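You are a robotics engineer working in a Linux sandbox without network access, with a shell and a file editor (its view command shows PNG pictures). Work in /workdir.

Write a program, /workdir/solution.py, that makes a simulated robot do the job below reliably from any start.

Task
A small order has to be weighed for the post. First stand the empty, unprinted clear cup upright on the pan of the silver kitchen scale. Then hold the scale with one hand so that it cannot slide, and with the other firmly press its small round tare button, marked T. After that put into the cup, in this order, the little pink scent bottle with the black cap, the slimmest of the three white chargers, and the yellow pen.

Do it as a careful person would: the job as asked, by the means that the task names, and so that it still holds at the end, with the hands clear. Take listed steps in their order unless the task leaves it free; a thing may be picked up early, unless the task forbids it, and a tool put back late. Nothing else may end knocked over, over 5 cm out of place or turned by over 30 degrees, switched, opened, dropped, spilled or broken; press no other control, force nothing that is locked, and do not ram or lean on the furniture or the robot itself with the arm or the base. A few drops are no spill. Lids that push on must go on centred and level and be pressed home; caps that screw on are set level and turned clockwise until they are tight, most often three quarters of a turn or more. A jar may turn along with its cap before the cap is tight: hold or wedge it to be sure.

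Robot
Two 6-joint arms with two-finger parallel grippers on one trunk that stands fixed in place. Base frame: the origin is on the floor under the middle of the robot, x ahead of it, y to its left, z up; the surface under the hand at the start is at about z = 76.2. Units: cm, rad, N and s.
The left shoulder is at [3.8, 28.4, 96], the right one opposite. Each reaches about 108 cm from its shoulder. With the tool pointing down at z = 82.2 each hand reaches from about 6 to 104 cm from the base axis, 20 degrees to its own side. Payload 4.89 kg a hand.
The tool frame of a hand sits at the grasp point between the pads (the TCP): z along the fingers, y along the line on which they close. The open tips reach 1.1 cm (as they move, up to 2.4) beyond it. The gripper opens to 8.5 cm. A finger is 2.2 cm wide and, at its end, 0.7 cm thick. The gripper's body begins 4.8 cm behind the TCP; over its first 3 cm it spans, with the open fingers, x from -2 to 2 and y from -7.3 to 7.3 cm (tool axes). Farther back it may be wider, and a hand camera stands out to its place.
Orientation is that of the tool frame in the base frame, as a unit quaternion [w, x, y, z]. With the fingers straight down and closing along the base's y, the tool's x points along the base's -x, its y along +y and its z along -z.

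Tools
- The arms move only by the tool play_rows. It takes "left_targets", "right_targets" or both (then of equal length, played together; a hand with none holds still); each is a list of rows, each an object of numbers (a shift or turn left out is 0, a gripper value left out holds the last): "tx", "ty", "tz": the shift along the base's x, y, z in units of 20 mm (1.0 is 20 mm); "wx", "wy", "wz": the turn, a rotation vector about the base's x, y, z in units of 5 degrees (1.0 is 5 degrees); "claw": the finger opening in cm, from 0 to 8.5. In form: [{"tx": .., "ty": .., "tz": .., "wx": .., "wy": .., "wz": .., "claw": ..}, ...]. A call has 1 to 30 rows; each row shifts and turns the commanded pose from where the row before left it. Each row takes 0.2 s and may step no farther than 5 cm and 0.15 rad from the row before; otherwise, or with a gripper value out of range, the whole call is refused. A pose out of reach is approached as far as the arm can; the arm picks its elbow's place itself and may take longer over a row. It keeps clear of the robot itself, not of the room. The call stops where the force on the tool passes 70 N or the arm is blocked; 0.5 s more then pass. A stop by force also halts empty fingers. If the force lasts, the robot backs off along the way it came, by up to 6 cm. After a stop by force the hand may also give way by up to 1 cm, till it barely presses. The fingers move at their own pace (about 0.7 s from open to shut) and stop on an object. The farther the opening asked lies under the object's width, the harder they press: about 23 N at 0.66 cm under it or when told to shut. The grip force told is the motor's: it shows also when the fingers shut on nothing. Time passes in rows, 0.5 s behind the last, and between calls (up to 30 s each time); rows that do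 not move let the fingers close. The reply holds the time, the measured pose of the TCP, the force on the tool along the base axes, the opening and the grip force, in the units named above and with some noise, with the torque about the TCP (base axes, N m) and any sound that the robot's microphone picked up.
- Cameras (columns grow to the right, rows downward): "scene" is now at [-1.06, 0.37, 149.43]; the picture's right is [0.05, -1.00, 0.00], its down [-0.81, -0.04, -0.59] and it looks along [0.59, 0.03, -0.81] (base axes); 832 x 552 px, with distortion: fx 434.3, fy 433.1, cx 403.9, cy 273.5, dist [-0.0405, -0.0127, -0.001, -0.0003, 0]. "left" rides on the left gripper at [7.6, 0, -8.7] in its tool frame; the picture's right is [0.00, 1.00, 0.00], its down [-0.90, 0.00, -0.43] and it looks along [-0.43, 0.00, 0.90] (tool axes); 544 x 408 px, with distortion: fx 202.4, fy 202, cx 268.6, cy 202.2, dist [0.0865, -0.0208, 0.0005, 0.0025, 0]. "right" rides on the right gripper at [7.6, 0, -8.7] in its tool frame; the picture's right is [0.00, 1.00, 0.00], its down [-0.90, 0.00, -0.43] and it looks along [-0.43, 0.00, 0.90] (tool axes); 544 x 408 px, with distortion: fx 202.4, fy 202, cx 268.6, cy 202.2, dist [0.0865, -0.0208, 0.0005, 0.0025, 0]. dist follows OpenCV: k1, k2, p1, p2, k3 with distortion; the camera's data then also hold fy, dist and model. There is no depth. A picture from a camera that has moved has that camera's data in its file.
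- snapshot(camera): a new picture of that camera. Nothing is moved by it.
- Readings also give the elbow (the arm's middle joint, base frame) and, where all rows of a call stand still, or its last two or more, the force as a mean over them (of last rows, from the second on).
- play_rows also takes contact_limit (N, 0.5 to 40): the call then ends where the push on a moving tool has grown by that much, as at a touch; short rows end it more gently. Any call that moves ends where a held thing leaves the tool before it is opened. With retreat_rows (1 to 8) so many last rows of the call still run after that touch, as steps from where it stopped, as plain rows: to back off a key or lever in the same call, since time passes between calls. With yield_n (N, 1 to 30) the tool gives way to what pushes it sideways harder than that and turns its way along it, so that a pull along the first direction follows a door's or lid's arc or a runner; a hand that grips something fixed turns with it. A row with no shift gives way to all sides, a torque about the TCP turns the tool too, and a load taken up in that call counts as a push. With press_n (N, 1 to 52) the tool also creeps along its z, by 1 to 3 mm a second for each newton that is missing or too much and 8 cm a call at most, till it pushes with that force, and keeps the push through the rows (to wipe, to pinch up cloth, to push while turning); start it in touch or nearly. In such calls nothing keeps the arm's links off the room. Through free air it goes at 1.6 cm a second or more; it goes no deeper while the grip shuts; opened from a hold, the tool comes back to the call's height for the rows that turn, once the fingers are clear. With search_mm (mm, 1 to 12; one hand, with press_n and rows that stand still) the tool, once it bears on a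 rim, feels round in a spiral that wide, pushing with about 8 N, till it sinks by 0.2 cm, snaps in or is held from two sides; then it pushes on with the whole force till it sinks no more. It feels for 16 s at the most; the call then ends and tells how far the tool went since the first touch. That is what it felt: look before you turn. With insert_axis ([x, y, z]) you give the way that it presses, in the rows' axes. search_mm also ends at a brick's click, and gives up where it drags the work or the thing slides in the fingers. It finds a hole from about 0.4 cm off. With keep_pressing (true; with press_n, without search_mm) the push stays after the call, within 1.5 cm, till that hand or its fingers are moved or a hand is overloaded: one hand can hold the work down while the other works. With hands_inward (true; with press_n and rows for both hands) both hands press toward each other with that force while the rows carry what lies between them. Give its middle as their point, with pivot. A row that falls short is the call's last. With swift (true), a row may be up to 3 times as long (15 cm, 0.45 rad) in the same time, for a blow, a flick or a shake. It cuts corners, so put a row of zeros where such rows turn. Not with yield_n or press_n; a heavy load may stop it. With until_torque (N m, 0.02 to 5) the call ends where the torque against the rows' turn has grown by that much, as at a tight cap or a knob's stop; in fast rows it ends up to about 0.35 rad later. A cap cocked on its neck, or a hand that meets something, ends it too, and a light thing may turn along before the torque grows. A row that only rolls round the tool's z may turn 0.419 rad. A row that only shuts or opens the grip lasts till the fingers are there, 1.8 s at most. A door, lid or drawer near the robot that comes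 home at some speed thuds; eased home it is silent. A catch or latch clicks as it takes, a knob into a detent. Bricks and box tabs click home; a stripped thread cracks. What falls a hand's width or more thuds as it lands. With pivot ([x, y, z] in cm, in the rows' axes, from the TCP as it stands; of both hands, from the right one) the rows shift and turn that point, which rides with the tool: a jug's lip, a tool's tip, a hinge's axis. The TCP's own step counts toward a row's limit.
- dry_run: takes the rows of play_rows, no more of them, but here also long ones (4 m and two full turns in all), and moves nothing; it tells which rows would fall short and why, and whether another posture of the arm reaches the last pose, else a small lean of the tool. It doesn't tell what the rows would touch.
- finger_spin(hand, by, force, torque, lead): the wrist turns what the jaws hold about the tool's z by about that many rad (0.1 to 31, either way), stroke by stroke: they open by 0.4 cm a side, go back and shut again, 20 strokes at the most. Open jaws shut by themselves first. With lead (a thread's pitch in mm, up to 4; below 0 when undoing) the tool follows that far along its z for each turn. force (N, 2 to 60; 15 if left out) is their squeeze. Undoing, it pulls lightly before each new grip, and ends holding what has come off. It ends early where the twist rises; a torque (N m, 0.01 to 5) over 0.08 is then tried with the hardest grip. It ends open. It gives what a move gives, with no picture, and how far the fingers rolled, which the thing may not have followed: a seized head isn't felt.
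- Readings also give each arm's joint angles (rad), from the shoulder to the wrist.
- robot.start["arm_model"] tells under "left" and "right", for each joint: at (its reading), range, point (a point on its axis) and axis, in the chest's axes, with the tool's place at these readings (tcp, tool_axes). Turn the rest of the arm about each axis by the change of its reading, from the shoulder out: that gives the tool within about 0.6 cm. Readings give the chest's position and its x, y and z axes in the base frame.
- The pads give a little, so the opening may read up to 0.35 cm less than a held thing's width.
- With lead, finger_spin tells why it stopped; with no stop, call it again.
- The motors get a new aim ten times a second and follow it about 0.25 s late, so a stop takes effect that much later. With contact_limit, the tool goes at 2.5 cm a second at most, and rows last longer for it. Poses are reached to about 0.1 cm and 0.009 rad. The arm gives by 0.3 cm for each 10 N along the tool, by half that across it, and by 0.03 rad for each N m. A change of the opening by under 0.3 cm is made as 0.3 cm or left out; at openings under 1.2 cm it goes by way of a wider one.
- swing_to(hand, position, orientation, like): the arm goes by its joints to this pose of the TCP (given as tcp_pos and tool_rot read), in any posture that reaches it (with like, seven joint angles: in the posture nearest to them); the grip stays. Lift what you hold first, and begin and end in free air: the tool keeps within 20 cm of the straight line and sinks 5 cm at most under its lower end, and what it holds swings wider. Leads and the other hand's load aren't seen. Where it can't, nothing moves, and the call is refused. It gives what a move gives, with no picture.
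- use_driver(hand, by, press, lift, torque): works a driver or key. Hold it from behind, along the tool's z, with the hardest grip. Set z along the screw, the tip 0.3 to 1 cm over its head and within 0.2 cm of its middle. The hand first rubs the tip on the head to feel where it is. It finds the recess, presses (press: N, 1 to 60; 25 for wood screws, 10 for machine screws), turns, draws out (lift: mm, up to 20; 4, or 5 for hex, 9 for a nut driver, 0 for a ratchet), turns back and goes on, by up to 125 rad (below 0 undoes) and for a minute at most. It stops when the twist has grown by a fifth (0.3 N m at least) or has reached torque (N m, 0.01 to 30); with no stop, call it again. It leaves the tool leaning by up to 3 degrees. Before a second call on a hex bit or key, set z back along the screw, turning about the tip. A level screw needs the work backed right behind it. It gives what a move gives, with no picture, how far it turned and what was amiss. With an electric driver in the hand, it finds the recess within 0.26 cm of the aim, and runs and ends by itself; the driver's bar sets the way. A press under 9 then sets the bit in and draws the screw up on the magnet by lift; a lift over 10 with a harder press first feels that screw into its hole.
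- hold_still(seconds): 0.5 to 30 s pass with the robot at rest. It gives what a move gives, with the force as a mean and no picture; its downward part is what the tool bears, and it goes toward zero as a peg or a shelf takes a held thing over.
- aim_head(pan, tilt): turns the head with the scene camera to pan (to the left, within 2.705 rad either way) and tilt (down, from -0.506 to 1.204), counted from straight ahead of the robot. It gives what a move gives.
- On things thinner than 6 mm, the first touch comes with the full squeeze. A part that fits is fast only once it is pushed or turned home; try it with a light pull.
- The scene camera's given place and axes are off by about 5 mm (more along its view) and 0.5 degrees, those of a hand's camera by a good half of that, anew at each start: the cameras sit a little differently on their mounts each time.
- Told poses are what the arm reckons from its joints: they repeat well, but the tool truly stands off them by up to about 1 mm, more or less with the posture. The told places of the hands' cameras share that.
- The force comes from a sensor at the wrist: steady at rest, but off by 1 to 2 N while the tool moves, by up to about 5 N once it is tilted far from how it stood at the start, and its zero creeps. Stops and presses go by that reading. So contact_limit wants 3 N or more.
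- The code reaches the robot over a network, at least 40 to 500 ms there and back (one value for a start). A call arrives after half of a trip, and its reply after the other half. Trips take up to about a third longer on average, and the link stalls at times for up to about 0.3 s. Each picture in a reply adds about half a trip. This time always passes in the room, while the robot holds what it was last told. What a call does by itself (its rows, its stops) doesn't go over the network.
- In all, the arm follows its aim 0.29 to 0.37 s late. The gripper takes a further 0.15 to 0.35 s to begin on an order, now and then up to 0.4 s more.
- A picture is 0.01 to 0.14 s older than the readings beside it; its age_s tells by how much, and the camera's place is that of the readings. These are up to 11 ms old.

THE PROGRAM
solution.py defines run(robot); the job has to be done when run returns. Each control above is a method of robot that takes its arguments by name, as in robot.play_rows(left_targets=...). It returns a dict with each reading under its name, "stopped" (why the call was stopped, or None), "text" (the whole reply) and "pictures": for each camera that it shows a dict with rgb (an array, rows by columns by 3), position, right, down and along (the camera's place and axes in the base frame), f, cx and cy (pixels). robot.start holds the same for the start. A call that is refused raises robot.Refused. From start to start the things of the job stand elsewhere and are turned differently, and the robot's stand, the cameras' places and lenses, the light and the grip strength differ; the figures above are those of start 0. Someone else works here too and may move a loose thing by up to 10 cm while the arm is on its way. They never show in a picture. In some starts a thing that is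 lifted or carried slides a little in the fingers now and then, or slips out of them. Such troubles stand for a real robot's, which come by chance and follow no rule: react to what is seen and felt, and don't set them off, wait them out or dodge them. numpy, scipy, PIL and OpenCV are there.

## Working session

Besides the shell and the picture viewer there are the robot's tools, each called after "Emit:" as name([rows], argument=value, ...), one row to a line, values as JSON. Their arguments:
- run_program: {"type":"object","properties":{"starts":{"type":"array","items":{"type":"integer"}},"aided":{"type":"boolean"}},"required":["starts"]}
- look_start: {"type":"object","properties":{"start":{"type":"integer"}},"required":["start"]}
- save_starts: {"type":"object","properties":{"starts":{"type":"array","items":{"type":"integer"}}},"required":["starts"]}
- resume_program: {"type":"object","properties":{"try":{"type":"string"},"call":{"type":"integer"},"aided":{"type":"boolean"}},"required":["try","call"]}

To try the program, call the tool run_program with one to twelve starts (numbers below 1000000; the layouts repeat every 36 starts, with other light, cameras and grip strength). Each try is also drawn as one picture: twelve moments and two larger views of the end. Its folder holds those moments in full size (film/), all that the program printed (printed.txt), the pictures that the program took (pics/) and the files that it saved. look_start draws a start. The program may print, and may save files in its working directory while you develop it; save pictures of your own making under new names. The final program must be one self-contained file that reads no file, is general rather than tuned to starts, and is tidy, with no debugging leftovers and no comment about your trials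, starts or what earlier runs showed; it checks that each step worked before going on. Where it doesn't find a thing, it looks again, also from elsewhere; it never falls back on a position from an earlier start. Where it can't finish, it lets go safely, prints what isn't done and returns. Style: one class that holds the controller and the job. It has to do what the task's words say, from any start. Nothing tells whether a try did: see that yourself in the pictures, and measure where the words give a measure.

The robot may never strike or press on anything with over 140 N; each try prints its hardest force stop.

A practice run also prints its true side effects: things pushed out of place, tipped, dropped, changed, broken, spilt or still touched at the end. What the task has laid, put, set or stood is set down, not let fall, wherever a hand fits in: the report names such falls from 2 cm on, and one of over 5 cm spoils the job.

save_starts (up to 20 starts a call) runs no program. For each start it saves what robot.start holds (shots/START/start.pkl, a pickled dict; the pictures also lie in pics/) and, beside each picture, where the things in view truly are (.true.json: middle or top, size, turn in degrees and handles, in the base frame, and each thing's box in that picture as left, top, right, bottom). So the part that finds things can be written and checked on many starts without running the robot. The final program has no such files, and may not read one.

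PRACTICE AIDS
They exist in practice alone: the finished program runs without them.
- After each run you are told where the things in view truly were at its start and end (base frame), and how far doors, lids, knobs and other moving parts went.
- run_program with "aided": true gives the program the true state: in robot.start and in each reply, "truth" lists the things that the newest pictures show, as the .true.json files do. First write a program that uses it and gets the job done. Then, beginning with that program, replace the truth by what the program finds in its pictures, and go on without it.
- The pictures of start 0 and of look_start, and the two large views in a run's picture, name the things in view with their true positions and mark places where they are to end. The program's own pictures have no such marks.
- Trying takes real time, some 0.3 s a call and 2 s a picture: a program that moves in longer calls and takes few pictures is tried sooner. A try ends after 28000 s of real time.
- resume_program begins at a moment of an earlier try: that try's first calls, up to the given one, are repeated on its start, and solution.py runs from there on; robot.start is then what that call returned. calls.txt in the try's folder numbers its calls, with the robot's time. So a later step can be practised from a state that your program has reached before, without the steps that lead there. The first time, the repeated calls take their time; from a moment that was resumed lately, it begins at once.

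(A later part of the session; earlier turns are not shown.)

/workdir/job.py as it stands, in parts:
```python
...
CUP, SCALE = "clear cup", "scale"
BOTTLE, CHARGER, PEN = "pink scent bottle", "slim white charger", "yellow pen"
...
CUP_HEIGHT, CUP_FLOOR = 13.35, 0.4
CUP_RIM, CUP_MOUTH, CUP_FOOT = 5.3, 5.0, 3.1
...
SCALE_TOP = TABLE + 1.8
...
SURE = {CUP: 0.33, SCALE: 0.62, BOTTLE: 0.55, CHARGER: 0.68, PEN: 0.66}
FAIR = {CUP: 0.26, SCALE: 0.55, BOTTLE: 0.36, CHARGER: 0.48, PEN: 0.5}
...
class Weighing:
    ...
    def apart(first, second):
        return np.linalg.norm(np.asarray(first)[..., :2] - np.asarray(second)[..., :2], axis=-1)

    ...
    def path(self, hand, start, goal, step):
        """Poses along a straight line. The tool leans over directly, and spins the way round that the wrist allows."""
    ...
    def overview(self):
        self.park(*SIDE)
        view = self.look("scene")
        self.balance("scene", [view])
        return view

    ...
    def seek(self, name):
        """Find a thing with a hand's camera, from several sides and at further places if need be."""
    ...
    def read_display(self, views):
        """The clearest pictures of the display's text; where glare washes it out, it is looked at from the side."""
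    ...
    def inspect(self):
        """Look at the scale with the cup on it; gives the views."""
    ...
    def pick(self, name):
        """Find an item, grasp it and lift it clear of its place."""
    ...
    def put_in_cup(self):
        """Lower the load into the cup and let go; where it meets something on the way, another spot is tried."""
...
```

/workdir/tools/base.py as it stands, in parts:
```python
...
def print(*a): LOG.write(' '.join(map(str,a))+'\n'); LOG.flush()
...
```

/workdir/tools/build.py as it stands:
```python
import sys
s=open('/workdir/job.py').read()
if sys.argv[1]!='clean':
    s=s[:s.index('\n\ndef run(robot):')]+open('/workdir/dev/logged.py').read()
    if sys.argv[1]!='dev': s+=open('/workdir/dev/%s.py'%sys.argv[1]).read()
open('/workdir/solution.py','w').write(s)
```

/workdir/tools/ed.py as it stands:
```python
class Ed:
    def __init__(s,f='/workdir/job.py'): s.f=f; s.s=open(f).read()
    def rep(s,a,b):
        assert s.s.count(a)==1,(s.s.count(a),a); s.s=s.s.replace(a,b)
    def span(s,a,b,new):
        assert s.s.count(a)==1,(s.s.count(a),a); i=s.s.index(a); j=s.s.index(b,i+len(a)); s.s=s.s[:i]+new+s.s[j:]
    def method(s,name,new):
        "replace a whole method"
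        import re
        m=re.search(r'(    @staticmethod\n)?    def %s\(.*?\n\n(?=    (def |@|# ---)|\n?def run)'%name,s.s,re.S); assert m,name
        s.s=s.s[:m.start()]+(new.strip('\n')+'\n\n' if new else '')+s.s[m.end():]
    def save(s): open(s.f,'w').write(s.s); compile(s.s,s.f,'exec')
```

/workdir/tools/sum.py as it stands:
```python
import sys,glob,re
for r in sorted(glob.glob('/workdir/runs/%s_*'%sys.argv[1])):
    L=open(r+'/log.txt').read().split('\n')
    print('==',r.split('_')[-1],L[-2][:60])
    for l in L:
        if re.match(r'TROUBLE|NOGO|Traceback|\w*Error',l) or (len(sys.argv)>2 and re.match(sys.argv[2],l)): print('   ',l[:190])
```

View /workdir/runs/039_start1146/film.png

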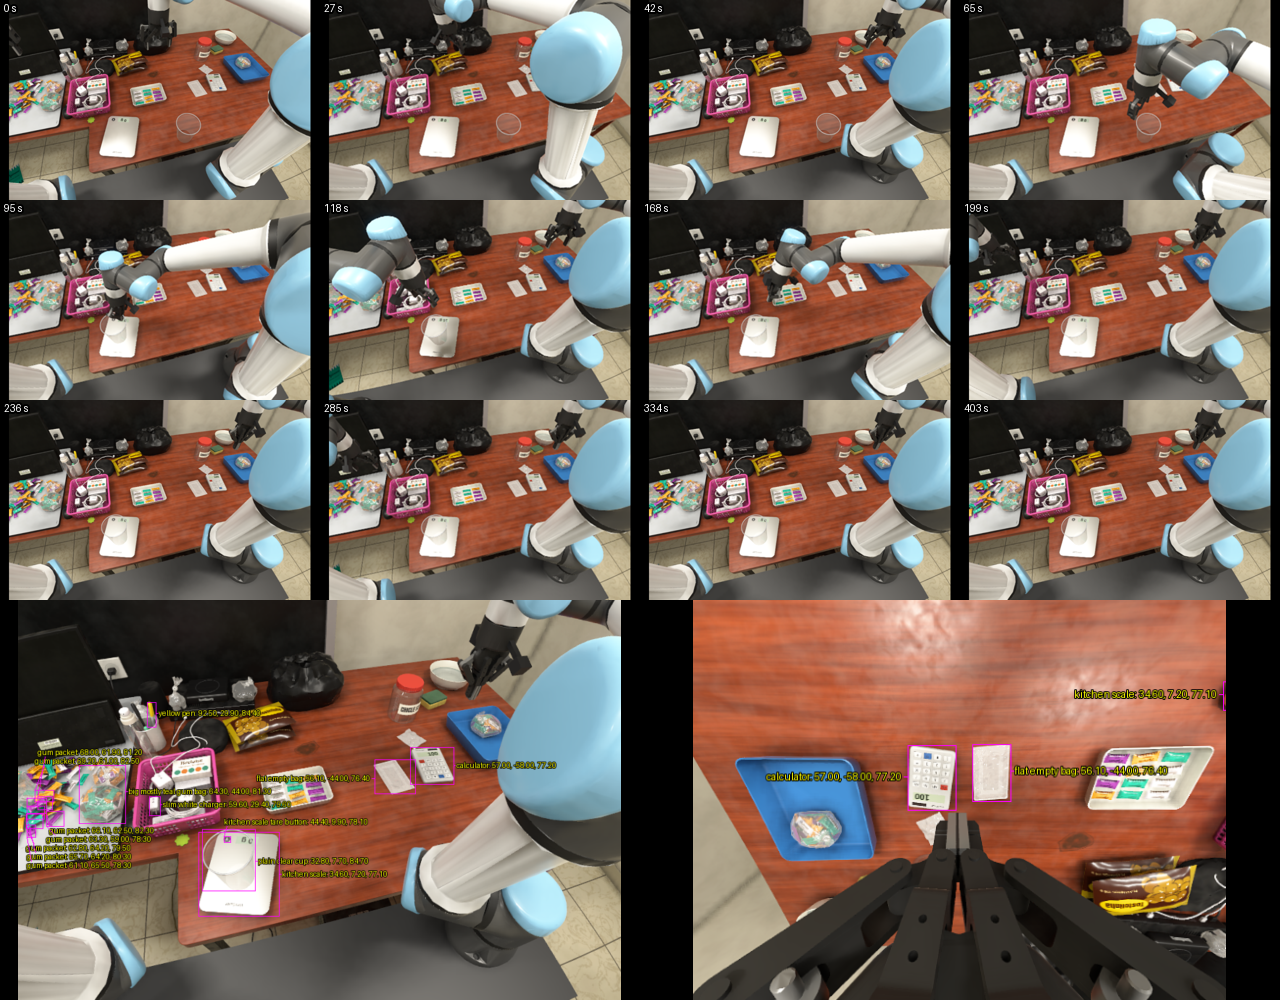

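```bash
cd /workdir && awk '$0 ~ / 2(1[5-9]|2[0-9]|3[01])\./' runs/039_start1146/calls.txt | cut -c1-150 | head -30; for r in 025_start1205 020_start1076 015_start1052 025_start1136 021_start1115 025_start1139 021_start1111 019_start1062 019_start1065; do echo "== $r"; grep -B5 -m1 'slipped' runs/$r/log.txt | grep -E '^(go|grip)' | cut -c1-170; done
```

```text
113 215.3 s play_rows
114 216.7 s play_rows
115 220.5 s play_rows
116 220.6 s snapshot
117 222.3 s play_rows
118 224.5 s play_rows
119 226.3 s play_rows
120 227.7 s play_rows
121 228.0 s dry_run
122 230.0 s play_rows
123 231.0 s play_rows
== 025_start1205
go l [81.32 43.41 84.72] [0.47 -0.35 -0.81] e0.12 F [0.7 -1.1 -0.1] w 4.39 t 238.0 
grip left 0 2.52 32.0 [0.8, -1.2, 0.0]
go l [81.15 43.32 88.78] [0.47 -0.35 -0.81] e0.07 F [0.0 -0.6 -0.7] w 2.52 t 241.5 
go l [81.18 43.31 109.48] [0.47 -0.34 -0.81] e0.44 F [0.5 -0.5 -0.6] w 0.0 t 244.3 stopped in row 7 (left hand): the held thing left the tool; the commanded pose is now t
== 020_start1076
go l [87.8 37.88 88.33] [0.11 -0.55 -0.83] e0.03 F [1.2 -0.4 -1.0] w 4.39 t 234.5 
go l [88.04 37.98 84.84] [0.11 -0.55 -0.83] e0.09 F [1.7 -0.9 -1.7] w 4.39 t 237.0 
grip left 0 2.52 23.2 [2.1, -1.0, -0.9]
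go l [87.75 37.82 88.78] [0.11 -0.55 -0.83] e0.05 F [2.2 -0.8 -1.3] w 0.0 t 241.0 stopped in row 3 (left hand): the held thing left the tool; the commanded pose is now th
== 015_start1052
go l [83.08 38.01 84.61] [0.2 -0.52 -0.83] e0.10 F [-2.4 4.9 0.3] w 4.44 t 211.1 
grip left 0 2.55 31.1 [-2.6, 5.1, 0.4]
go l [82.89 37.93 88.6] [0.2 -0.53 -0.83] e0.09 F [-2.8 5.0 -0.5] w 2.55 t 214.4 
go l [82.98 37.92 109.52] [0.2 -0.53 -0.83] e8.07 F [-2.6 6.1 0.3] w 0.0 t 216.3 stopped in row 5 (left hand): the held thing left the tool; the commanded pose is now the
== 025_start1136
go l [59.71 29.19 84.43] [0.0 -0.0 -1.0] e0.08 F [0.2 0.4 0.2] w 7.14 t 358.9 
go l [59.71 29.19 80.23] [0.01 -0.0 -1.0] e0.49 F [-0.1 0.1 1.1] w 7.14 t 361.6 touch
go l [59.75 29.15 81.05] [0.0 -0.0 -1.0] e0.15 F [0.1 0.1 -0.1] w 7.14 t 362.8 
grip left 0 6.01 20.3 [0.2, 0.0, 0.0]
go l [59.62 29.17 85.03] [0.0 -0.0 -1.0] e0.03 F [0.2 -0.1 -0.2] w 4.91 t 366.5 stopped in row 3 (left hand): the held thing left the tool; the commanded pose is now the 
== 021_start1115
go l [64.76 33.92 85.12] [0.0 -0.0 -1.0] e0.05 F [0.3 0.1 -1.4] w 6.01 t 373.9 
go l [64.75 33.94 88.95] [0.0 -0.0 -1.0] e0.09 F [0.1 -0.1 -1.5] w 6.01 t 376.1 
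go l [54.77 23.56 97.04] [-0.0 0.0 -1.0] e0.06 F [0.2 -0.2 -1.0] w 6.01 t 378.2 
go l [38.79 7.18 97.04] [-0.0 -0.0 -1.0] e0.10 F [0.7 -0.1 -0.8] w 4.85 t 382.6 stopped in row 18 (left hand): the held thing left the tool; the commanded pose is now the
== 025_start1139
grip right 0 0.36 24.5 [-0.5, 0.4, 0.9]
go r [32.37 -38.27 91.05] [-0.03 -0.1 -0.99] e0.04 F [-0.4 -0.1 -0.3] w 0.36 t 88.7 
go r [35.87 -20.78 93.05] [-0.03 -0.11 -0.99] e0.15 F [-1.5 -0.4 -0.7] w 0.27 t 92.5 
go r [33.38 14.7 93.05] [-0.03 -0.11 -0.99] e3.27 F [-0.3 0.2 0.7] w 0.0 t 98.7 stopped in row 28 (right hand): the held thing left the tool; the commanded pose is now th
== 021_start1111
grip right 0 0.6 34.8 [-0.2, -0.3, 0.5]
go r [31.14 -31.52 92.53] [0.0 -0.11 -0.99] e0.04 F [0.1 -0.9 -0.3] w 0.6 t 85.4 
go r [31.1 -25.65 92.85] [0.0 -0.12 -0.99] e0.06 F [0.5 -0.3 -0.1] w 0.0 t 86.6 stopped in row 2 (right hand): the held thing left the tool; the commanded pose is now the
== 019_start1062
go l [64.75 29.18 84.59] [0.0 0.0 -1.0] e0.07 F [-0.6 -0.9 0.1] w 7.08 t 314.2 
go l [64.75 29.18 81.09] [-0.0 0.0 -1.0] e0.08 F [-0.4 -0.7 0.1] w 7.08 t 316.5 
grip left 0 6.0 34.4 [-0.5, -1.0, 0.1]
go l [64.76 29.13 85.04] [-0.0 -0.0 -1.0] e0.04 F [0.1 -0.2 -1.1] w 4.76 t 320.5 stopped in row 3 (left hand): the held thing left the tool; the commanded pose is now the
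== 019_start1065
go l [59.49 29.13 85.21] [0.0 0.0 -1.0] e0.02 F [0.0 0.4 -0.4] w 6.0 t 283.7 
go l [59.5 29.12 89.45] [0.0 0.0 -1.0] e0.05 F [0.0 0.1 0.0] w 6.0 t 285.4 
go l [32.32 15.12 97.25] [0.0 0.0 -1.0] e0.13 F [0.4 0.8 -0.1] w 6.0 t 288.4 
go l [29.14 1.12 97.25] [-0.0 0.0 -1.0] e6.57 F [0.9 -0.2 0.1] w 0.8 t 291.0 stopped in row 10 (left hand): the held thing left the tool; the commanded pose is now the me
```

```bash
cd /workdir && cat > solution.py <<'E'
def run(robot):
    def go(rows, **k):
        r = robot.play_rows(left_targets=rows, **k)
        print(r["time_s"], r["left_tcp_pos"], r["left_opening"], r["left_wrist_force"], r["stopped"])
        return r
    go([{"tz": -0.2}] * 4, contact_limit=4)
    go([{"claw": 0.0}, {}, {}])
    robot.snapshot(camera="left")
    go([{"tz": 2 / 3}] * 3)
    robot.snapshot(camera="left")
    go([{"tz": 1.5}] * 7)
    robot.snapshot(camera="left")
    go([{"tx": -1.2, "ty": -0.8}] * 14)
    robot.snapshot(camera="left")
E
```

```text
(no output)
```

Emit:
resume_program(try="039_start1146", call=118, aided=true)

```text
start 1146: the program ran to its end; ended at 236 s after 9 calls; force stops 0; side effects: scent vial/cap is still touched; picture: runs/040_start1146/film.png
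truly, at the start (base frame, cm): plain clear cup middle [26.8, -24.2, 82.9], turned -35.0 degrees; kitchen scale pan top [32.9, 7.7, 78.0], turned 73.0 degrees; kitchen scale middle [34.6, 7.2, 77.1], turned 73.0 degrees; kitchen scale tare button middle [44.4, 9.9, 78.1], slid to -0.0 (shut 0.0, open 0.2); pink scent bottle middle [83.4, 37.2, 79.2], turned -90.0 degrees; slim white charger middle [59.7, 29.1, 79.6], turned 180.0 degrees; yellow pen middle [92.5, 29.9, 84.4], turned -91.0 degrees; gum packet middle [52.7, -17.9, 76.9], turned -93.0 degrees; gum packet middle [55.6, -17.9, 76.9], turned -92.0 degrees; gum packet middle [52.7, -12.0, 76.9], turned -81.0 degrees; gum packet middle [58.5, -17.9, 76.9], turned -97.0 degrees; gum packet middle [55.6, -12.0, 76.9], turned -83.0 degrees; white gum tray middle [57.0, -12.0, 77.7], turned -90.0 degrees; gum packet middle [58.5, -12.0, 76.9], turned -92.0 degrees; gum packet middle [61.4, -17.9, 76.9], turned -94.0 degrees; gum packet middle [61.4, -12.0, 76.9], turned -95.0 degrees
truly, at the end (base frame, cm): plain clear cup middle [32.8, 7.7, 84.7], turned -34.0 degrees; kitchen scale pan top [32.9, 7.7, 78.0], turned 73.0 degrees; kitchen scale middle [34.6, 7.2, 77.1], turned 73.0 degrees; kitchen scale tare button middle [44.4, 9.9, 78.1], slid to -0.0 (shut 0.0, open 0.2); pink scent bottle middle [49.8, 14.8, 102.7], turned -98.0 degrees; slim white charger middle [59.7, 29.1, 79.6], turned 180.0 degrees; yellow pen middle [92.5, 29.9, 84.4], turned -91.0 degrees; black scent cap middle [49.7, 14.8, 106.9], turned -98.0 degrees; small white charger middle [59.3, 20.4, 80.5], turned 80.0 degrees; long coiled cable middle [58.5, 20.0, 80.0], turned -90.0 degrees; narrow coiled cable middle [53.7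, 22.5, 78.4], turned 90.0 degrees; flat white case middle [54.4, 22.8, 77.3], turned -90.0 degrees; silver tin middle [60.4, 17.8, 77.9], turned -90.0 degrees; lime plastic token middle [48.2, 22.4, 76.4], turned -90.0 degrees; magenta basket middle [62.7, 21.4, 79.9], turned -90.0 degrees; vitamin box middle [70.0, 17.2, 81.4], turned -93.0 degrees
truly, parts that move: kitchen scale tare button slides from 0 (shut) to 2 (open) mm: -0 at the start, -0 to -0 on the way, -0 at the end; spray button slides from 0 (shut) to 6 (open) mm: -0 at the start, -0 to -0 on the way, -0 at the end
226.1 [83.07, 38.23, 83.22] 4.45 [0.0, 1.6, 1.2] None
228.1 [83.07, 38.22, 83.21] 2.51 [0.1, 1.9, 1.1] None
229.6 [83.08, 38.23, 87.24] 2.51 [0.2, 2.1, 0.4] None
232.0 [83.06, 38.21, 108.14] 2.51 [0.4, 1.6, -0.1] None
235.8 [49.41, 15.82, 108.23] 2.51 [0.3, 2.1, 0.8] None
```

```bash
cd /workdir && for p in "025_start1205 238.0" "020_start1076 237.0" "015_start1052 211.1"; do set -- $p; grep -A2 " $2 s" runs/$1/calls.txt | tr '\n' '|'; echo; done; ls runs/034_start575 runs/035_start575; head -3 runs/035_start575/calls.txt; cat runs/027_start575/printed.txt; awk 'NR>=95 && NR<=135' runs/027_start575/calls.txt | tr '\n' '|'
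```

```text
118 238.0 s play_rows|119 240.0 s play_rows|120 241.5 s play_rows|
117 237.0 s play_rows|118 239.2 s play_rows|119 241.0 s play_rows|
109 211.1 s play_rows|110 212.9 s play_rows|111 214.4 s play_rows|
runs/034_start575:
calls.txt
film
film.png
printed.txt
solution.py

runs/035_start575:
calls.txt
film
film.png
printed.txt
solution.py
1 2.8 s play_rows
2 4.3 s play_rows
3 4.3 s snapshot
Could not yet stand the cup on the scale: the cup has moved.
Could not yet put the pink scent bottle into the cup: the pink scent bottle slipped out of the fingers.
The order is weighed.
95 150.4 s play_rows|96 150.5 s snapshot|97 151.6 s play_rows|98 151.6 s snapshot|99 162.4 s play_rows|100 164.3 s dry_run|101 168.1 s play_rows|102 169.8 s play_rows|103 169.8 s snapshot|104 171.7 s play_rows|105 173.4 s play_rows|106 175.7 s play_rows|107 180.0 s play_rows|108 181.6 s play_rows|109 181.7 s snapshot|110 183.7 s play_rows|111 185.7 s play_rows|112 187.9 s play_rows|113 189.8 s play_rows|114 194.1 s play_rows|115 195.9 s play_rows|116 199.6 s play_rows|117 199.6 s dry_run|118 203.9 s play_rows|119 204.0 s snapshot|120 205.9 s play_rows|121 206.0 s snapshot|122 207.1 s play_rows|123 207.2 s snapshot|124 218.6 s play_rows|125 218.7 s snapshot|126 230.1 s dry_run|127 232.5 s play_rows|128 232.6 s snapshot|129 233.7 s play_rows|130 233.7 s snapshot|131 234.8 s play_rows|132 234.9 s snapshot|133 252.6 s dry_run|134 256.2 s play_rows|135 257.5 s play_rows|
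```

Emit:
resume_program(try="025_start1205", call=118, aided=true)

```text
start 1205: the program ran to its end; ended at 250 s after 9 calls; force stops 0; side effects: scent vial is still touched; scent vial/cap is still touched; picture: runs/041_start1205/film.png
truly, at the start (base frame, cm): plain clear cup middle [96.5, -48.7, 82.9], turned 147.0 degrees; kitchen scale pan top [72.1, -19.3, 78.0], turned 141.0 degrees; kitchen scale middle [73.3, -17.9, 77.1], turned 141.0 degrees; kitchen scale tare button middle [74.4, -7.8, 78.1], slid to -0.0 (shut 0.0, open 0.2); pink scent bottle middle [82.1, 42.9, 79.2], turned -45.0 degrees; slim white charger middle [71.1, 20.4, 79.6], turned -135.0 degrees; yellow pen middle [93.8, 44.2, 84.4], turned -46.0 degrees
truly, at the end (base frame, cm): plain clear cup middle [72.3, -19.4, 84.7], turned 142.0 degrees; kitchen scale pan top [72.1, -19.3, 78.0], turned 141.0 degrees; kitchen scale middle [73.3, -17.9, 77.1], turned 141.0 degrees; kitchen scale tare button middle [74.4, -7.8, 78.1], slid to -0.0 (shut 0.0, open 0.2); pink scent bottle middle [48.5, 20.4, 104.2], turned -45.0 degrees; slim white charger middle [71.1, 20.4, 79.6], turned -135.0 degrees; yellow pen middle [93.8, 44.2, 84.4], turned -46.0 degrees; black scent cap middle [48.5, 20.3, 108.4], turned -45.0 degrees; big mostly teal gum bag middle [64.3, 34.8, 82.5], turned -45.0 degrees; black mouse middle [65.1, 22.9, 78.0], turned -42.0 degrees; gum packet middle [52.5, 44.1, 78.3], turned -165.0 degrees; gum packet middle [52.0, 48.6, 82.3], turned -17.0 degrees; gum packet middle [48.5, 47.4, 79.5], turned -29.0 degrees; gum packet middle [58.3, 44.1, 78.3], turned -85.0 degrees; gum packet middle [55.2, 49.7, 82.5], turned -27.0 degrees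; narrow coiled cable middle [71.6, 11.5, 78.4], turned 135.0 degrees
truly, parts that move: kitchen scale tare button slides from 0 (shut) to 2 (open) mm: -0 at the start, -0 to -0 on the way, -0 at the end; spray button slides from 0 (shut) to 6 (open) mm: -0 at the start, -0 to -0 on the way, -0 at the end
239.6 [81.23, 43.39, 83.23] 4.39 [0.3, -0.7, 0.5] None
241.7 [81.22, 43.39, 83.22] 2.52 [0.4, -0.8, 0.6] None
243.5 [81.23, 43.37, 87.17] 2.52 [0.2, -1.3, -0.6] None
246.0 [81.28, 43.4, 108.15] 2.52 [0.1, -0.8, -0.5] None
250.0 [47.65, 21.0, 108.15] 2.52 [0.6, -0.8, -0.3] None
```

Emit:
resume_program(try="020_start1076", call=117, aided=true)

```text
start 1076: the program ran to its end; ended at 252 s after 9 calls; force stops 0; side effects: scent vial is still touched; scent vial/cap is still touched; picture: runs/042_start1076/film.png
truly, at the start (base frame, cm): plain clear cup middle [37.8, -38.6, 82.9], turned 15.0 degrees; kitchen scale pan top [33.5, 1.4, 78.0], turned 63.0 degrees; kitchen scale middle [35.1, 0.6, 77.1], turned 63.0 degrees; kitchen scale tare button middle [45.3, 1.5, 78.1], slid to -0.0 (shut 0.0, open 0.2); pink scent bottle middle [88.4, 37.2, 79.2], turned -90.0 degrees; slim white charger middle [64.7, 29.1, 79.6], turned 180.0 degrees; yellow pen middle [97.5, 29.9, 84.4], turned -91.0 degrees; small white charger middle [64.3, 20.4, 80.5], turned 80.0 degrees; narrow coiled cable middle [58.7, 22.5, 78.4], turned 90.0 degrees; long coiled cable middle [63.5, 20.0, 80.0], turned -90.0 degrees; lime plastic token middle [53.2, 22.4, 76.4], turned -90.0 degrees; flat white case middle [59.4, 22.8, 77.3], turned -90.0 degrees; spray button middle [85.7, 32.0, 98.0], slid to -0.0 (shut 0.0, open 0.6); big white charger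 middle [71.5, 25.8, 81.2], turned -149.0 degrees; magenta basket middle [67.7, 21.4, 79.9], turned -90.0 degrees; silver tin middle [65.4, 17.8, 77.9], turned -90.0 degrees
truly, at the end (base frame, cm): plain clear cup middle [33.5, 1.5, 84.7], turned 15.0 degrees; kitchen scale pan top [33.5, 1.4, 78.0], turned 63.0 degrees; kitchen scale middle [35.1, 0.6, 77.1], turned 63.0 degrees; kitchen scale tare button middle [45.3, 1.5, 78.1], slid to -0.0 (shut 0.0, open 0.2); pink scent bottle middle [54.7, 14.8, 104.2], turned -90.0 degrees; slim white charger middle [64.7, 29.1, 79.6], turned 180.0 degrees; yellow pen middle [97.5, 29.9, 84.4], turned -91.0 degrees; black scent cap middle [54.5, 14.8, 108.4], turned -90.0 degrees; small white charger middle [64.3, 20.4, 80.5], turned 80.0 degrees; long coiled cable middle [63.5, 20.0, 80.0], turned -90.0 degrees; narrow coiled cable middle [58.7, 22.5, 78.4], turned 90.0 degrees; flat white case middle [59.4, 22.8, 77.3], turned -90.0 degrees; silver tin middle [65.4, 17.8, 77.9], turned -90.0 degrees; lime plastic token middle [53.2, 22.4, 76.4], turned -90.0 degrees; magenta basket middle [67.7, 21.4, 79.9], turned -90.0 degrees; vitamin box middle [75.0, 17.2, 81.4], turned -93.0 degrees
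truly, parts that move: kitchen scale tare button slides from 0 (shut) to 2 (open) mm: -0 at the start, -0 to -0 on the way, -0 at the end; spray button slides from 0 (shut) to 6 (open) mm: -0 at the start, -0 to -0 on the way, -0 at the end
238.8 [88.0, 37.92, 83.17] 4.39 [2.7, -0.3, -1.3] None
241.1 [87.99, 37.92, 83.15] 2.52 [2.1, -0.1, -0.6] None
243.3 [87.99, 37.99, 87.15] 2.52 [1.7, -0.8, -2.4] None
246.3 [87.98, 37.95, 108.17] 2.52 [1.9, -0.2, -1.8] None
250.8 [54.43, 15.58, 108.14] 2.48 [1.4, -0.9, -2.0] None
```

Emit:
resume_program(try="015_start1052", call=109, aided=true)

```text
start 1052: the program ran to its end; ended at 223 s after 9 calls; force stops 0; side effects: scent vial/cap is still touched; picture: runs/043_start1052/film.png
truly, at the start (base frame, cm): 
truly, at the end (base frame, cm): plain clear cup middle [30.3, 7.8, 84.7], turned 93.0 degrees; kitchen scale pan top [30.6, 7.6, 78.0], turned 57.0 degrees; kitchen scale middle [32.1, 6.6, 77.1], turned 57.0 degrees; kitchen scale tare button middle [42.3, 6.6, 78.1], slid to -0.0 (shut 0.0, open 0.2); pink scent bottle middle [49.9, 14.9, 103.1], turned -97.0 degrees; slim white charger middle [59.7, 29.1, 79.6], turned 180.0 degrees; yellow pen middle [92.5, 29.9, 84.4], turned -91.0 degrees; black scent cap middle [49.7, 14.9, 107.3], turned -97.0 degrees; small white charger middle [59.3, 20.4, 80.5], turned 80.0 degrees; long coiled cable middle [58.5, 20.0, 80.0], turned -90.0 degrees; narrow coiled cable middle [53.7, 22.5, 78.4], turned 90.0 degrees; flat white case middle [54.4, 22.8, 77.3], turned -90.0 degrees; silver tin middle [60.4, 17.8, 77.9], turned -90.0 degrees; lime plastic token middle [48.2, 22.4, 76.4], turned -90.0 degrees; magenta basket middle [62.7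, 21.4, 79.9], turned -90.0 degrees; vitamin box middle [70.0, 17.2, 81.4], turned -93.0 degrees
truly, parts that move: kitchen scale tare button slides from 0 (shut) to 2 (open) mm: -0 at the start, -0 to -0 on the way, -0 at the end; spray button slides from 0 (shut) to 6 (open) mm: -0 at the start, -0 to -0 on the way, -0 at the end
212.7 [82.99, 38.04, 82.98] 4.44 [-2.4, 5.0, -0.2] None
214.6 [82.99, 38.04, 83.0] 2.52 [-2.6, 4.7, 0.0] None
216.4 [83.05, 38.03, 86.95] 2.48 [-2.7, 5.7, -0.6] None
219.0 [83.01, 38.07, 107.9] 2.48 [-2.9, 5.1, -0.8] None
223.0 [49.43, 15.68, 107.99] 2.48 [-2.8, 5.1, -1.1] None
```

```bash
cd /workdir && export OMP_NUM_THREADS=1 OPENBLAS_NUM_THREADS=1 && python - <<'E'
import sys; sys.path.insert(0,'tools')
from ed import Ed
e=Ed()
e.rep("insets=(1.2, 2.8, 4.0)","insets=(3.0, 4.0)")
e.rep("""            # Only an upright bottle may hang from its cap alone.
            if name == BOTTLE and (sign, rank) == (1, 0) and along[2] < 0.9:
                continue
""","")
e.rep("""ITEMS = {
""","""# The ends are counted along the thing's z, the insets from an end to a firm hold (for the bottle, below its cap).
ITEMS = {
""")
e.rep("""        \"\"\"Find an item, grasp it and lift it clear of its place.\"\"\"
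        self.scene = self.overview()
        found = self.seek(name)
""","""        \"\"\"Grasp an item that has just been found, and lift it clear of its place.\"\"\"
        found = self.known[name]
""")
e.span("    def has_arrived(self, name):","        views = self.inspect()\n        reading",'''    def is_in_cup(self, found):
        wall = np.interp(found.centre[2] - SCALE_TOP, (0, CUP_HEIGHT), (CUP_FOOT + 0.7, CUP_RIM + 1.5))
        return self.apart(found.centre, self.known[CUP].centre) < wall

    def has_arrived(self, name):
        """Whether the scale has taken on weight, and the item does not lie beside the cup."""
''')
e.rep("""            wall = np.interp(found.centre[2] - SCALE_TOP, (0, CUP_HEIGHT), (CUP_FOOT + 0.7, CUP_RIM + 1.5))
            if found.score >= 0.85 * FAIR[name] and self.apart(found.centre, self.known[CUP].centre) > wall:
""","""            on_pan = found.centre[2] < SCALE_TOP + 5
            if found.score >= (0.85 * FAIR[name] if on_pan else SURE[name]) and not self.is_in_cup(found):
""")
e.rep("""        self.pick(name)
        self.put_in_cup()
""","""        self.scene = self.overview()
        if self.is_in_cup(self.seek(name)):
            self.reading = self.read_display(self.inspect())
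            return
        self.pick(name)
        self.put_in_cup()
""")
e.save()
E
awk 'length>120' job.py; python tools/build.py dev; python tools/sum.py 039 'GRASP|RELEASE' | cut -c1-170
```

```text
== start1142 END t 462.8 cpu 160.02
    GRASP pink scent bottle 0.78 [88.42 37.3 79.26] [-0.02 -0.01 1.0] -> [88.03 38.1 84.58] z [0.19 -0.53 -0.82] y [0.95 0.31 0.02] w 2.5 cost 0.62
    RELEASE [1.04 -0.64 -0.8] z [0.43 -0.25 -0.87] spot [1.3 -0.75] fall 3.74
    GRASP slim white charger 0.85 [65.5 29.13 79.52] [-1.0 0.01 0.02] -> [64.7 29.13 80.84] z [0.0 0.0 -1.0] y [-1.0 0.01 0.0] w 6.0 cost 2.54
    RELEASE [-1.31 0.73 2.01] z [-0.0 -0.0 -1.0] spot [-1.3 0.75] fall 12.78
    GRASP yellow pen 0.92 [97.96 28.95 89.64] [0.12 -0.19 0.97] -> [97.24 28.28 90.96] z [0.42 0.4 -0.81] y [-0.41 0.88 0.22] w 1.1 cost 1.38
    RELEASE [0.31 2.08 1.71] z [0.5 -0.29 -0.82] spot [1.05 1.82] fall 0.0
== start1143 END t 479.8 cpu 154.89
    GRASP pink scent bottle 0.65 [83.64 37.29 79.32] [-0.04 -0.03 1.0] -> [83.34 38.06 84.66] z [0.08 -0.55 -0.83] y [1.0 0.08 0.04] w 2.5 cost 0.62
    RELEASE [0.98 -0.44 -0.73] z [0.43 -0.25 -0.87] spot [1.3 -0.75] fall 3.89
    GRASP slim white charger 0.84 [60.56 29.12 79.73] [-1.0 0.0 -0.01] -> [59.76 29.13 81.02] z [0.0 0.0 -1.0] y [-1.0 0.0 0.0] w 6.0 cost 4.57
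    RELEASE [-1.33 0.74 2.02] z [-0.0 -0.0 -1.0] spot [-1.3 0.75] fall 12.4
    GRASP yellow pen 0.92 [93.04 29.0 89.75] [0.1 -0.19 0.98] -> [92.68 28.96 91.34] z [0.21 0.03 -0.98] y [-0.45 -0.88 -0.12] w 1.1 cost 0.38
    RELEASE [1.0 1.75 1.81] z [-0.3 0.17 -0.94] spot [1.05 1.82] fall 0.0
== start1144 END t 661.1 cpu 196.14
    GRASP pink scent bottle 0.68 [83.41 37.31 79.45] [-0.03 -0.02 1.0] -> [82.98 38.08 84.78] z [0.19 -0.53 -0.83] y [0.96 0.27 0.04] w 2.5 cost 0.5
    RELEASE [0.99 -0.56 -0.8] z [0.43 -0.25 -0.87] spot [1.3 -0.75] fall 3.51
    GRASP slim white charger 0.83 [60.47 29.08 79.67] [-1.0 0.01 -0.01] -> [59.67 29.09 80.96] z [0.0 0.0 -1.0] y [-1.0 0.01 0.0] w 6.0 cost 3.9
    RELEASE [-1.29 0.79 2.03] z [-0.0 -0.0 -1.0] spot [-1.3 0.75] fall 12.25
    GRASP yellow pen 0.89 [92.92 28.92 89.78] [0.09 -0.19 0.98] -> [92.52 28.43 91.29] z [0.24 0.29 -0.93] y [-0.33 0.92 0.21] w 1.1 cost 0.15
    RELEASE [0.66 1.91 2.05] z [0.24 -0.24 -0.94] spot [1.05 1.82] fall 0.0
    RELEASE [-1.44 -1.72 2.05] z [0.24 -0.24 -0.94] spot [-1.05 -1.82] fall 0.0
    RELEASE [-0.39 0.09 2.05] z [0.24 -0.24 -0.94] spot [0.0 0.0] fall 0.0
== start1145 END t 521.5 cpu 154.32
    GRASP pink scent bottle 0.72 [88.42 42.26 79.53] [-0.04 -0.03 1.0] -> [88.14 43.04 84.87] z [0.09 -0.55 -0.83] y [0.99 0.1 0.04] w 2.5 cost 0.57
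    RELEASE [1.04 -0.6 -0.81] z [0.43 -0.25 -0.87] spot [1.3 -0.75] fall 3.63
    GRASP slim white charger 0.82 [65.5 34.06 79.82] [-1.0 0.01 0.0] -> [64.7 34.06 81.12] z [0.0 0.0 -1.0] y [-1.0 0.01 0.0] w 6.0 cost 4.2
    RELEASE [-1.34 0.74 2.03] z [-0.0 -0.0 -1.0] spot [-1.3 0.75] fall 12.3
    GRASP yellow pen 0.92 [98.16 33.92 89.65] [0.13 -0.19 0.97] -> [97.41 33.38 91.01] z [0.44 0.32 -0.84] y [-0.26 0.94 0.22] w 1.1 cost 1.41
    RELEASE [1.17 1.67 1.58] z [0.43 -0.25 -0.87] spot [1.05 1.82] fall 0.0
    RELEASE [-0.93 -1.97 1.58] z [0.43 -0.25 -0.87] spot [-1.05 -1.82] fall 0.0
== start1146 END t 402.9 cpu 121.81
    GRASP pink scent bottle 0.72 [83.45 37.44 79.47] [-0.04 -0.02 1.0] -> [83.01 38.21 84.8] z [0.18 -0.53 -0.83] y [0.96 0.26 0.04] w 2.5 cost 0.5
    RELEASE [1.11 -0.46 -0.69] z [0.43 -0.25 -0.87] spot [1.3 -0.75] fall 3.66
    TROUBLE RuntimeError('the pink scent bottle slipped out of the fingers')
    GRASP pink scent bottle 0.89 [74.92 34.7 77.58] [-0.98 -0.21 0.03] -> [71.87 34.05 79.09] z [0.44 0.09 -0.9] y [-0.21 0.98 0.0] w 2.5 cost 11.06
    TROUBLE RuntimeError('something is above the pink scent bottle')
    GRASP pink scent bottle 0.75 [74.92 34.72 77.52] [-0.98 -0.2 -0.02] -> [72.27 34.17 79.07] z [0.19 0.04 -0.98] y [-0.2 0.98 0.0] w 2.5 cost 21.15
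    TROUBLE RuntimeError('something is in the way at the pink scent bottle')
    GRASP pink scent bottle 0.69 [75.16 34.78 77.1] [-0.98 -0.2 -0.04] -> [73.25 34.09 79.16] z [0.46 0.28 -0.84] y [-0.2 0.96 0.21] w 2.5 cost 26.98
    TROUBLE RuntimeError('something is above the pink scent bottle')
    GRASP pink scent bottle 0.7 [75.12 34.73 77.14] [-0.98 -0.19 -0.03] -> [72.45 34.2 78.87] z [0.2 0.04 -0.98] y [-0.19 0.98 0.0] w 2.5 cost 25.99
    TROUBLE RuntimeError('something is in the way at the pink scent bottle')
    GRASP pink scent bottle 0.62 [75.12 34.78 77.17] [-0.98 -0.18 -0.04] -> [72.42 34.27 78.88] z [0.21 0.04 -0.98] y [-0.18 0.98 0.0] w 2.5 cost 30.4
    TROUBLE RuntimeError('something is in the way at the pink scent bottle')
== start1241 END t 613.8 cpu 189.93
    TROUBLE RuntimeError('the cup has moved')
    GRASP pink scent bottle 0.81 [82.29 42.86 79.41] [-0.01 -0.01 1.0] -> [81.49 43.35 84.73] z [0.47 -0.33 -0.82] y [0.6 0.8 0.02] w 2.5 cost 0.67
    RELEASE [1.05 -0.57 -0.78] z [0.43 -0.25 -0.87] spot [1.3 -0.75] fall 3.84
    GRASP slim white charger 0.82 [71.77 20.89 79.84] [-0.71 -0.7 -0.0] -> [71.21 20.33 81.13] z [0.0 0.0 -1.0] y [0.71 0.7 0.0] w 6.0 cost 1.41
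    RELEASE [-1.41 0.82 1.85] z [0.3 -0.17 -0.94] spot [-1.3 0.75] fall 13.12
    GRASP yellow pen 0.82 [94.88 43.88 89.79] [0.21 -0.04 0.98] -> [94.22 44.01 91.29] z [0.38 -0.07 -0.92] y [0.19 0.98 0.0] w 1.1 cost 3.64
    RELEASE [1.34 1.77 1.71] z [0.43 -0.25 -0.87] spot [1.05 1.82] fall 0.0
== start319 END t 491.6 cpu 158.0
    NOGO right [32.09 15.83 79.9] [0.38 -0.14 -0.91]
    GRASP pink scent bottle 0.68 [83.48 37.24 79.34] [-0.0 -0.01 1.0] -> [83.19 38.07 84.67] z [0.17 -0.54 -0.82] y [0.96 0.29 0.01] w 2.5 cost 0.5
    RELEASE [1.05 -0.61 -0.81] z [0.43 -0.25 -0.87] spot [1.3 -0.75] fall 3.77
    GRASP slim white charger 0.83 [60.51 29.02 79.9] [-1.0 0.01 -0.0] -> [59.71 29.03 81.19] z [0.0 0.0 -1.0] y [-1.0 0.01 0.0] w 6.0 cost 4.9
    RELEASE [-1.3 0.76 2.0] z [-0.0 -0.0 -1.0] spot [-1.3 0.75] fall 12.65
    GRASP yellow pen 0.9 [93.0 28.88 89.82] [0.1 -0.18 0.98] -> [92.64 28.83 91.41] z [0.21 0.03 -0.98] y [-0.43 -0.9 -0.12] w 1.1 cost 0.38
    RELEASE [1.1 1.71 1.75] z [-0.3 0.17 -0.94] spot [1.05 1.82] fall 0.0
== start388 END t 553.1 cpu 151.04
    GRASP pink scent bottle 0.61 [83.46 37.18 79.77] [-0.05 -0.02 1.0] -> [83.01 38.0 85.09] z [0.16 -0.55 -0.82] y [0.98 0.21 0.05] w 2.5 cost 0.51
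    RELEASE [1.09 -0.53 -0.74] z [0.43 -0.25 -0.87] spot [1.3 -0.75] fall 3.54
    GRASP slim white charger 0.83 [60.63 29.01 79.85] [-1.0 0.01 -0.0] -> [59.83 29.02 81.15] z [0.0 0.0 -1.0] y [-1.0 0.01 0.0] w 6.0 cost 4.11
    RELEASE [-1.27 0.76 2.0] z [-0.0 -0.0 -1.0] spot [-1.3 0.75] fall 13.07
    GRASP yellow pen 0.91 [93.01 28.83 89.91] [0.1 -0.19 0.98] -> [92.27 28.2 91.23] z [0.44 0.38 -0.81] y [-0.38 0.9 0.21] w 1.1 cost 0.38
    RELEASE [1.28 1.5 1.79] z [0.35 -0.35 -0.87] spot [1.05 1.82] fall 0.0
== start466 END t 593.3 cpu 180.55
    GRASP pink scent bottle 0.68 [83.3 37.24 79.57] [-0.03 -0.03 1.0] -> [83.0 38.02 84.9] z [0.1 -0.55 -0.83] y [0.99 0.12 0.04] w 2.5 cost 0.52
    RELEASE [0.68 -1.03 -0.63] z [0.35 -0.35 -0.87] spot [0.75 -1.3] fall 3.71
    GRASP slim white charger 0.83 [60.44 29.04 79.77] [-1.0 0.01 -0.0] -> [59.64 29.05 81.07] z [0.0 0.0 -1.0] y [-1.0 0.01 0.0] w 6.0 cost 3.99
    RELEASE [-0.81 1.3 2.05] z [-0.0 -0.0 -1.0] spot [-0.75 1.3] fall 13.21
    GRASP yellow pen 0.91 [92.92 28.97 89.84] [0.12 -0.19 0.97] -> [92.21 28.29 91.15] z [0.42 0.41 -0.81] y [-0.43 0.88 0.22] w 1.1 cost 0.38
    RELEASE [-1.6 -1.06 1.68] z [0.35 -0.35 -0.87] spot [-1.82 -1.05] fall 0.0
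    TROUBLE RuntimeError('the yellow pen is not in the cup')
    GRASP yellow pen 0.79 [30.23 3.39 90.47] [0.03 0.41 0.91] -> [30.28 4.07 91.95] z [-0.03 -0.41 -0.91] y [-0.03 0.91 -0.41] w 1.1 cost 5.04
    TROUBLE RuntimeError('the fingers did not shut on the yellow pen')
== start575 END t 451.5 cpu 145.46
    GRASP pink scent bottle 0.78 [88.34 42.33 79.54] [-0.03 -0.03 1.0] -> [88.02 43.1 84.88] z [0.11 -0.55 -0.83] y [0.99 0.14 0.04] w 2.5 cost 0.53
    RELEASE [0.99 -0.57 -0.82] z [0.43 -0.25 -0.87] spot [1.3 -0.75] fall 3.55
    GRASP slim white charger 0.84 [65.46 34.1 79.75] [-1.0 0.02 -0.0] -> [64.66 34.11 81.04] z [0.0 0.0 -1.0] y [-1.0 0.02 0.0] w 6.0 cost 4.31
    RELEASE [-1.26 0.76 2.01] z [-0.0 -0.0 -1.0] spot [-1.3 0.75] fall 12.65
    GRASP yellow pen 0.91 [98.04 33.92 89.64] [0.12 -0.19 0.97] -> [97.33 33.24 90.96] z [0.42 0.41 -0.81] y [-0.43 0.88 0.22] w 1.1 cost 0.37
    RELEASE [1.32 1.61 1.69] z [0.43 -0.25 -0.87] spot [1.05 1.82] fall 0.0
```

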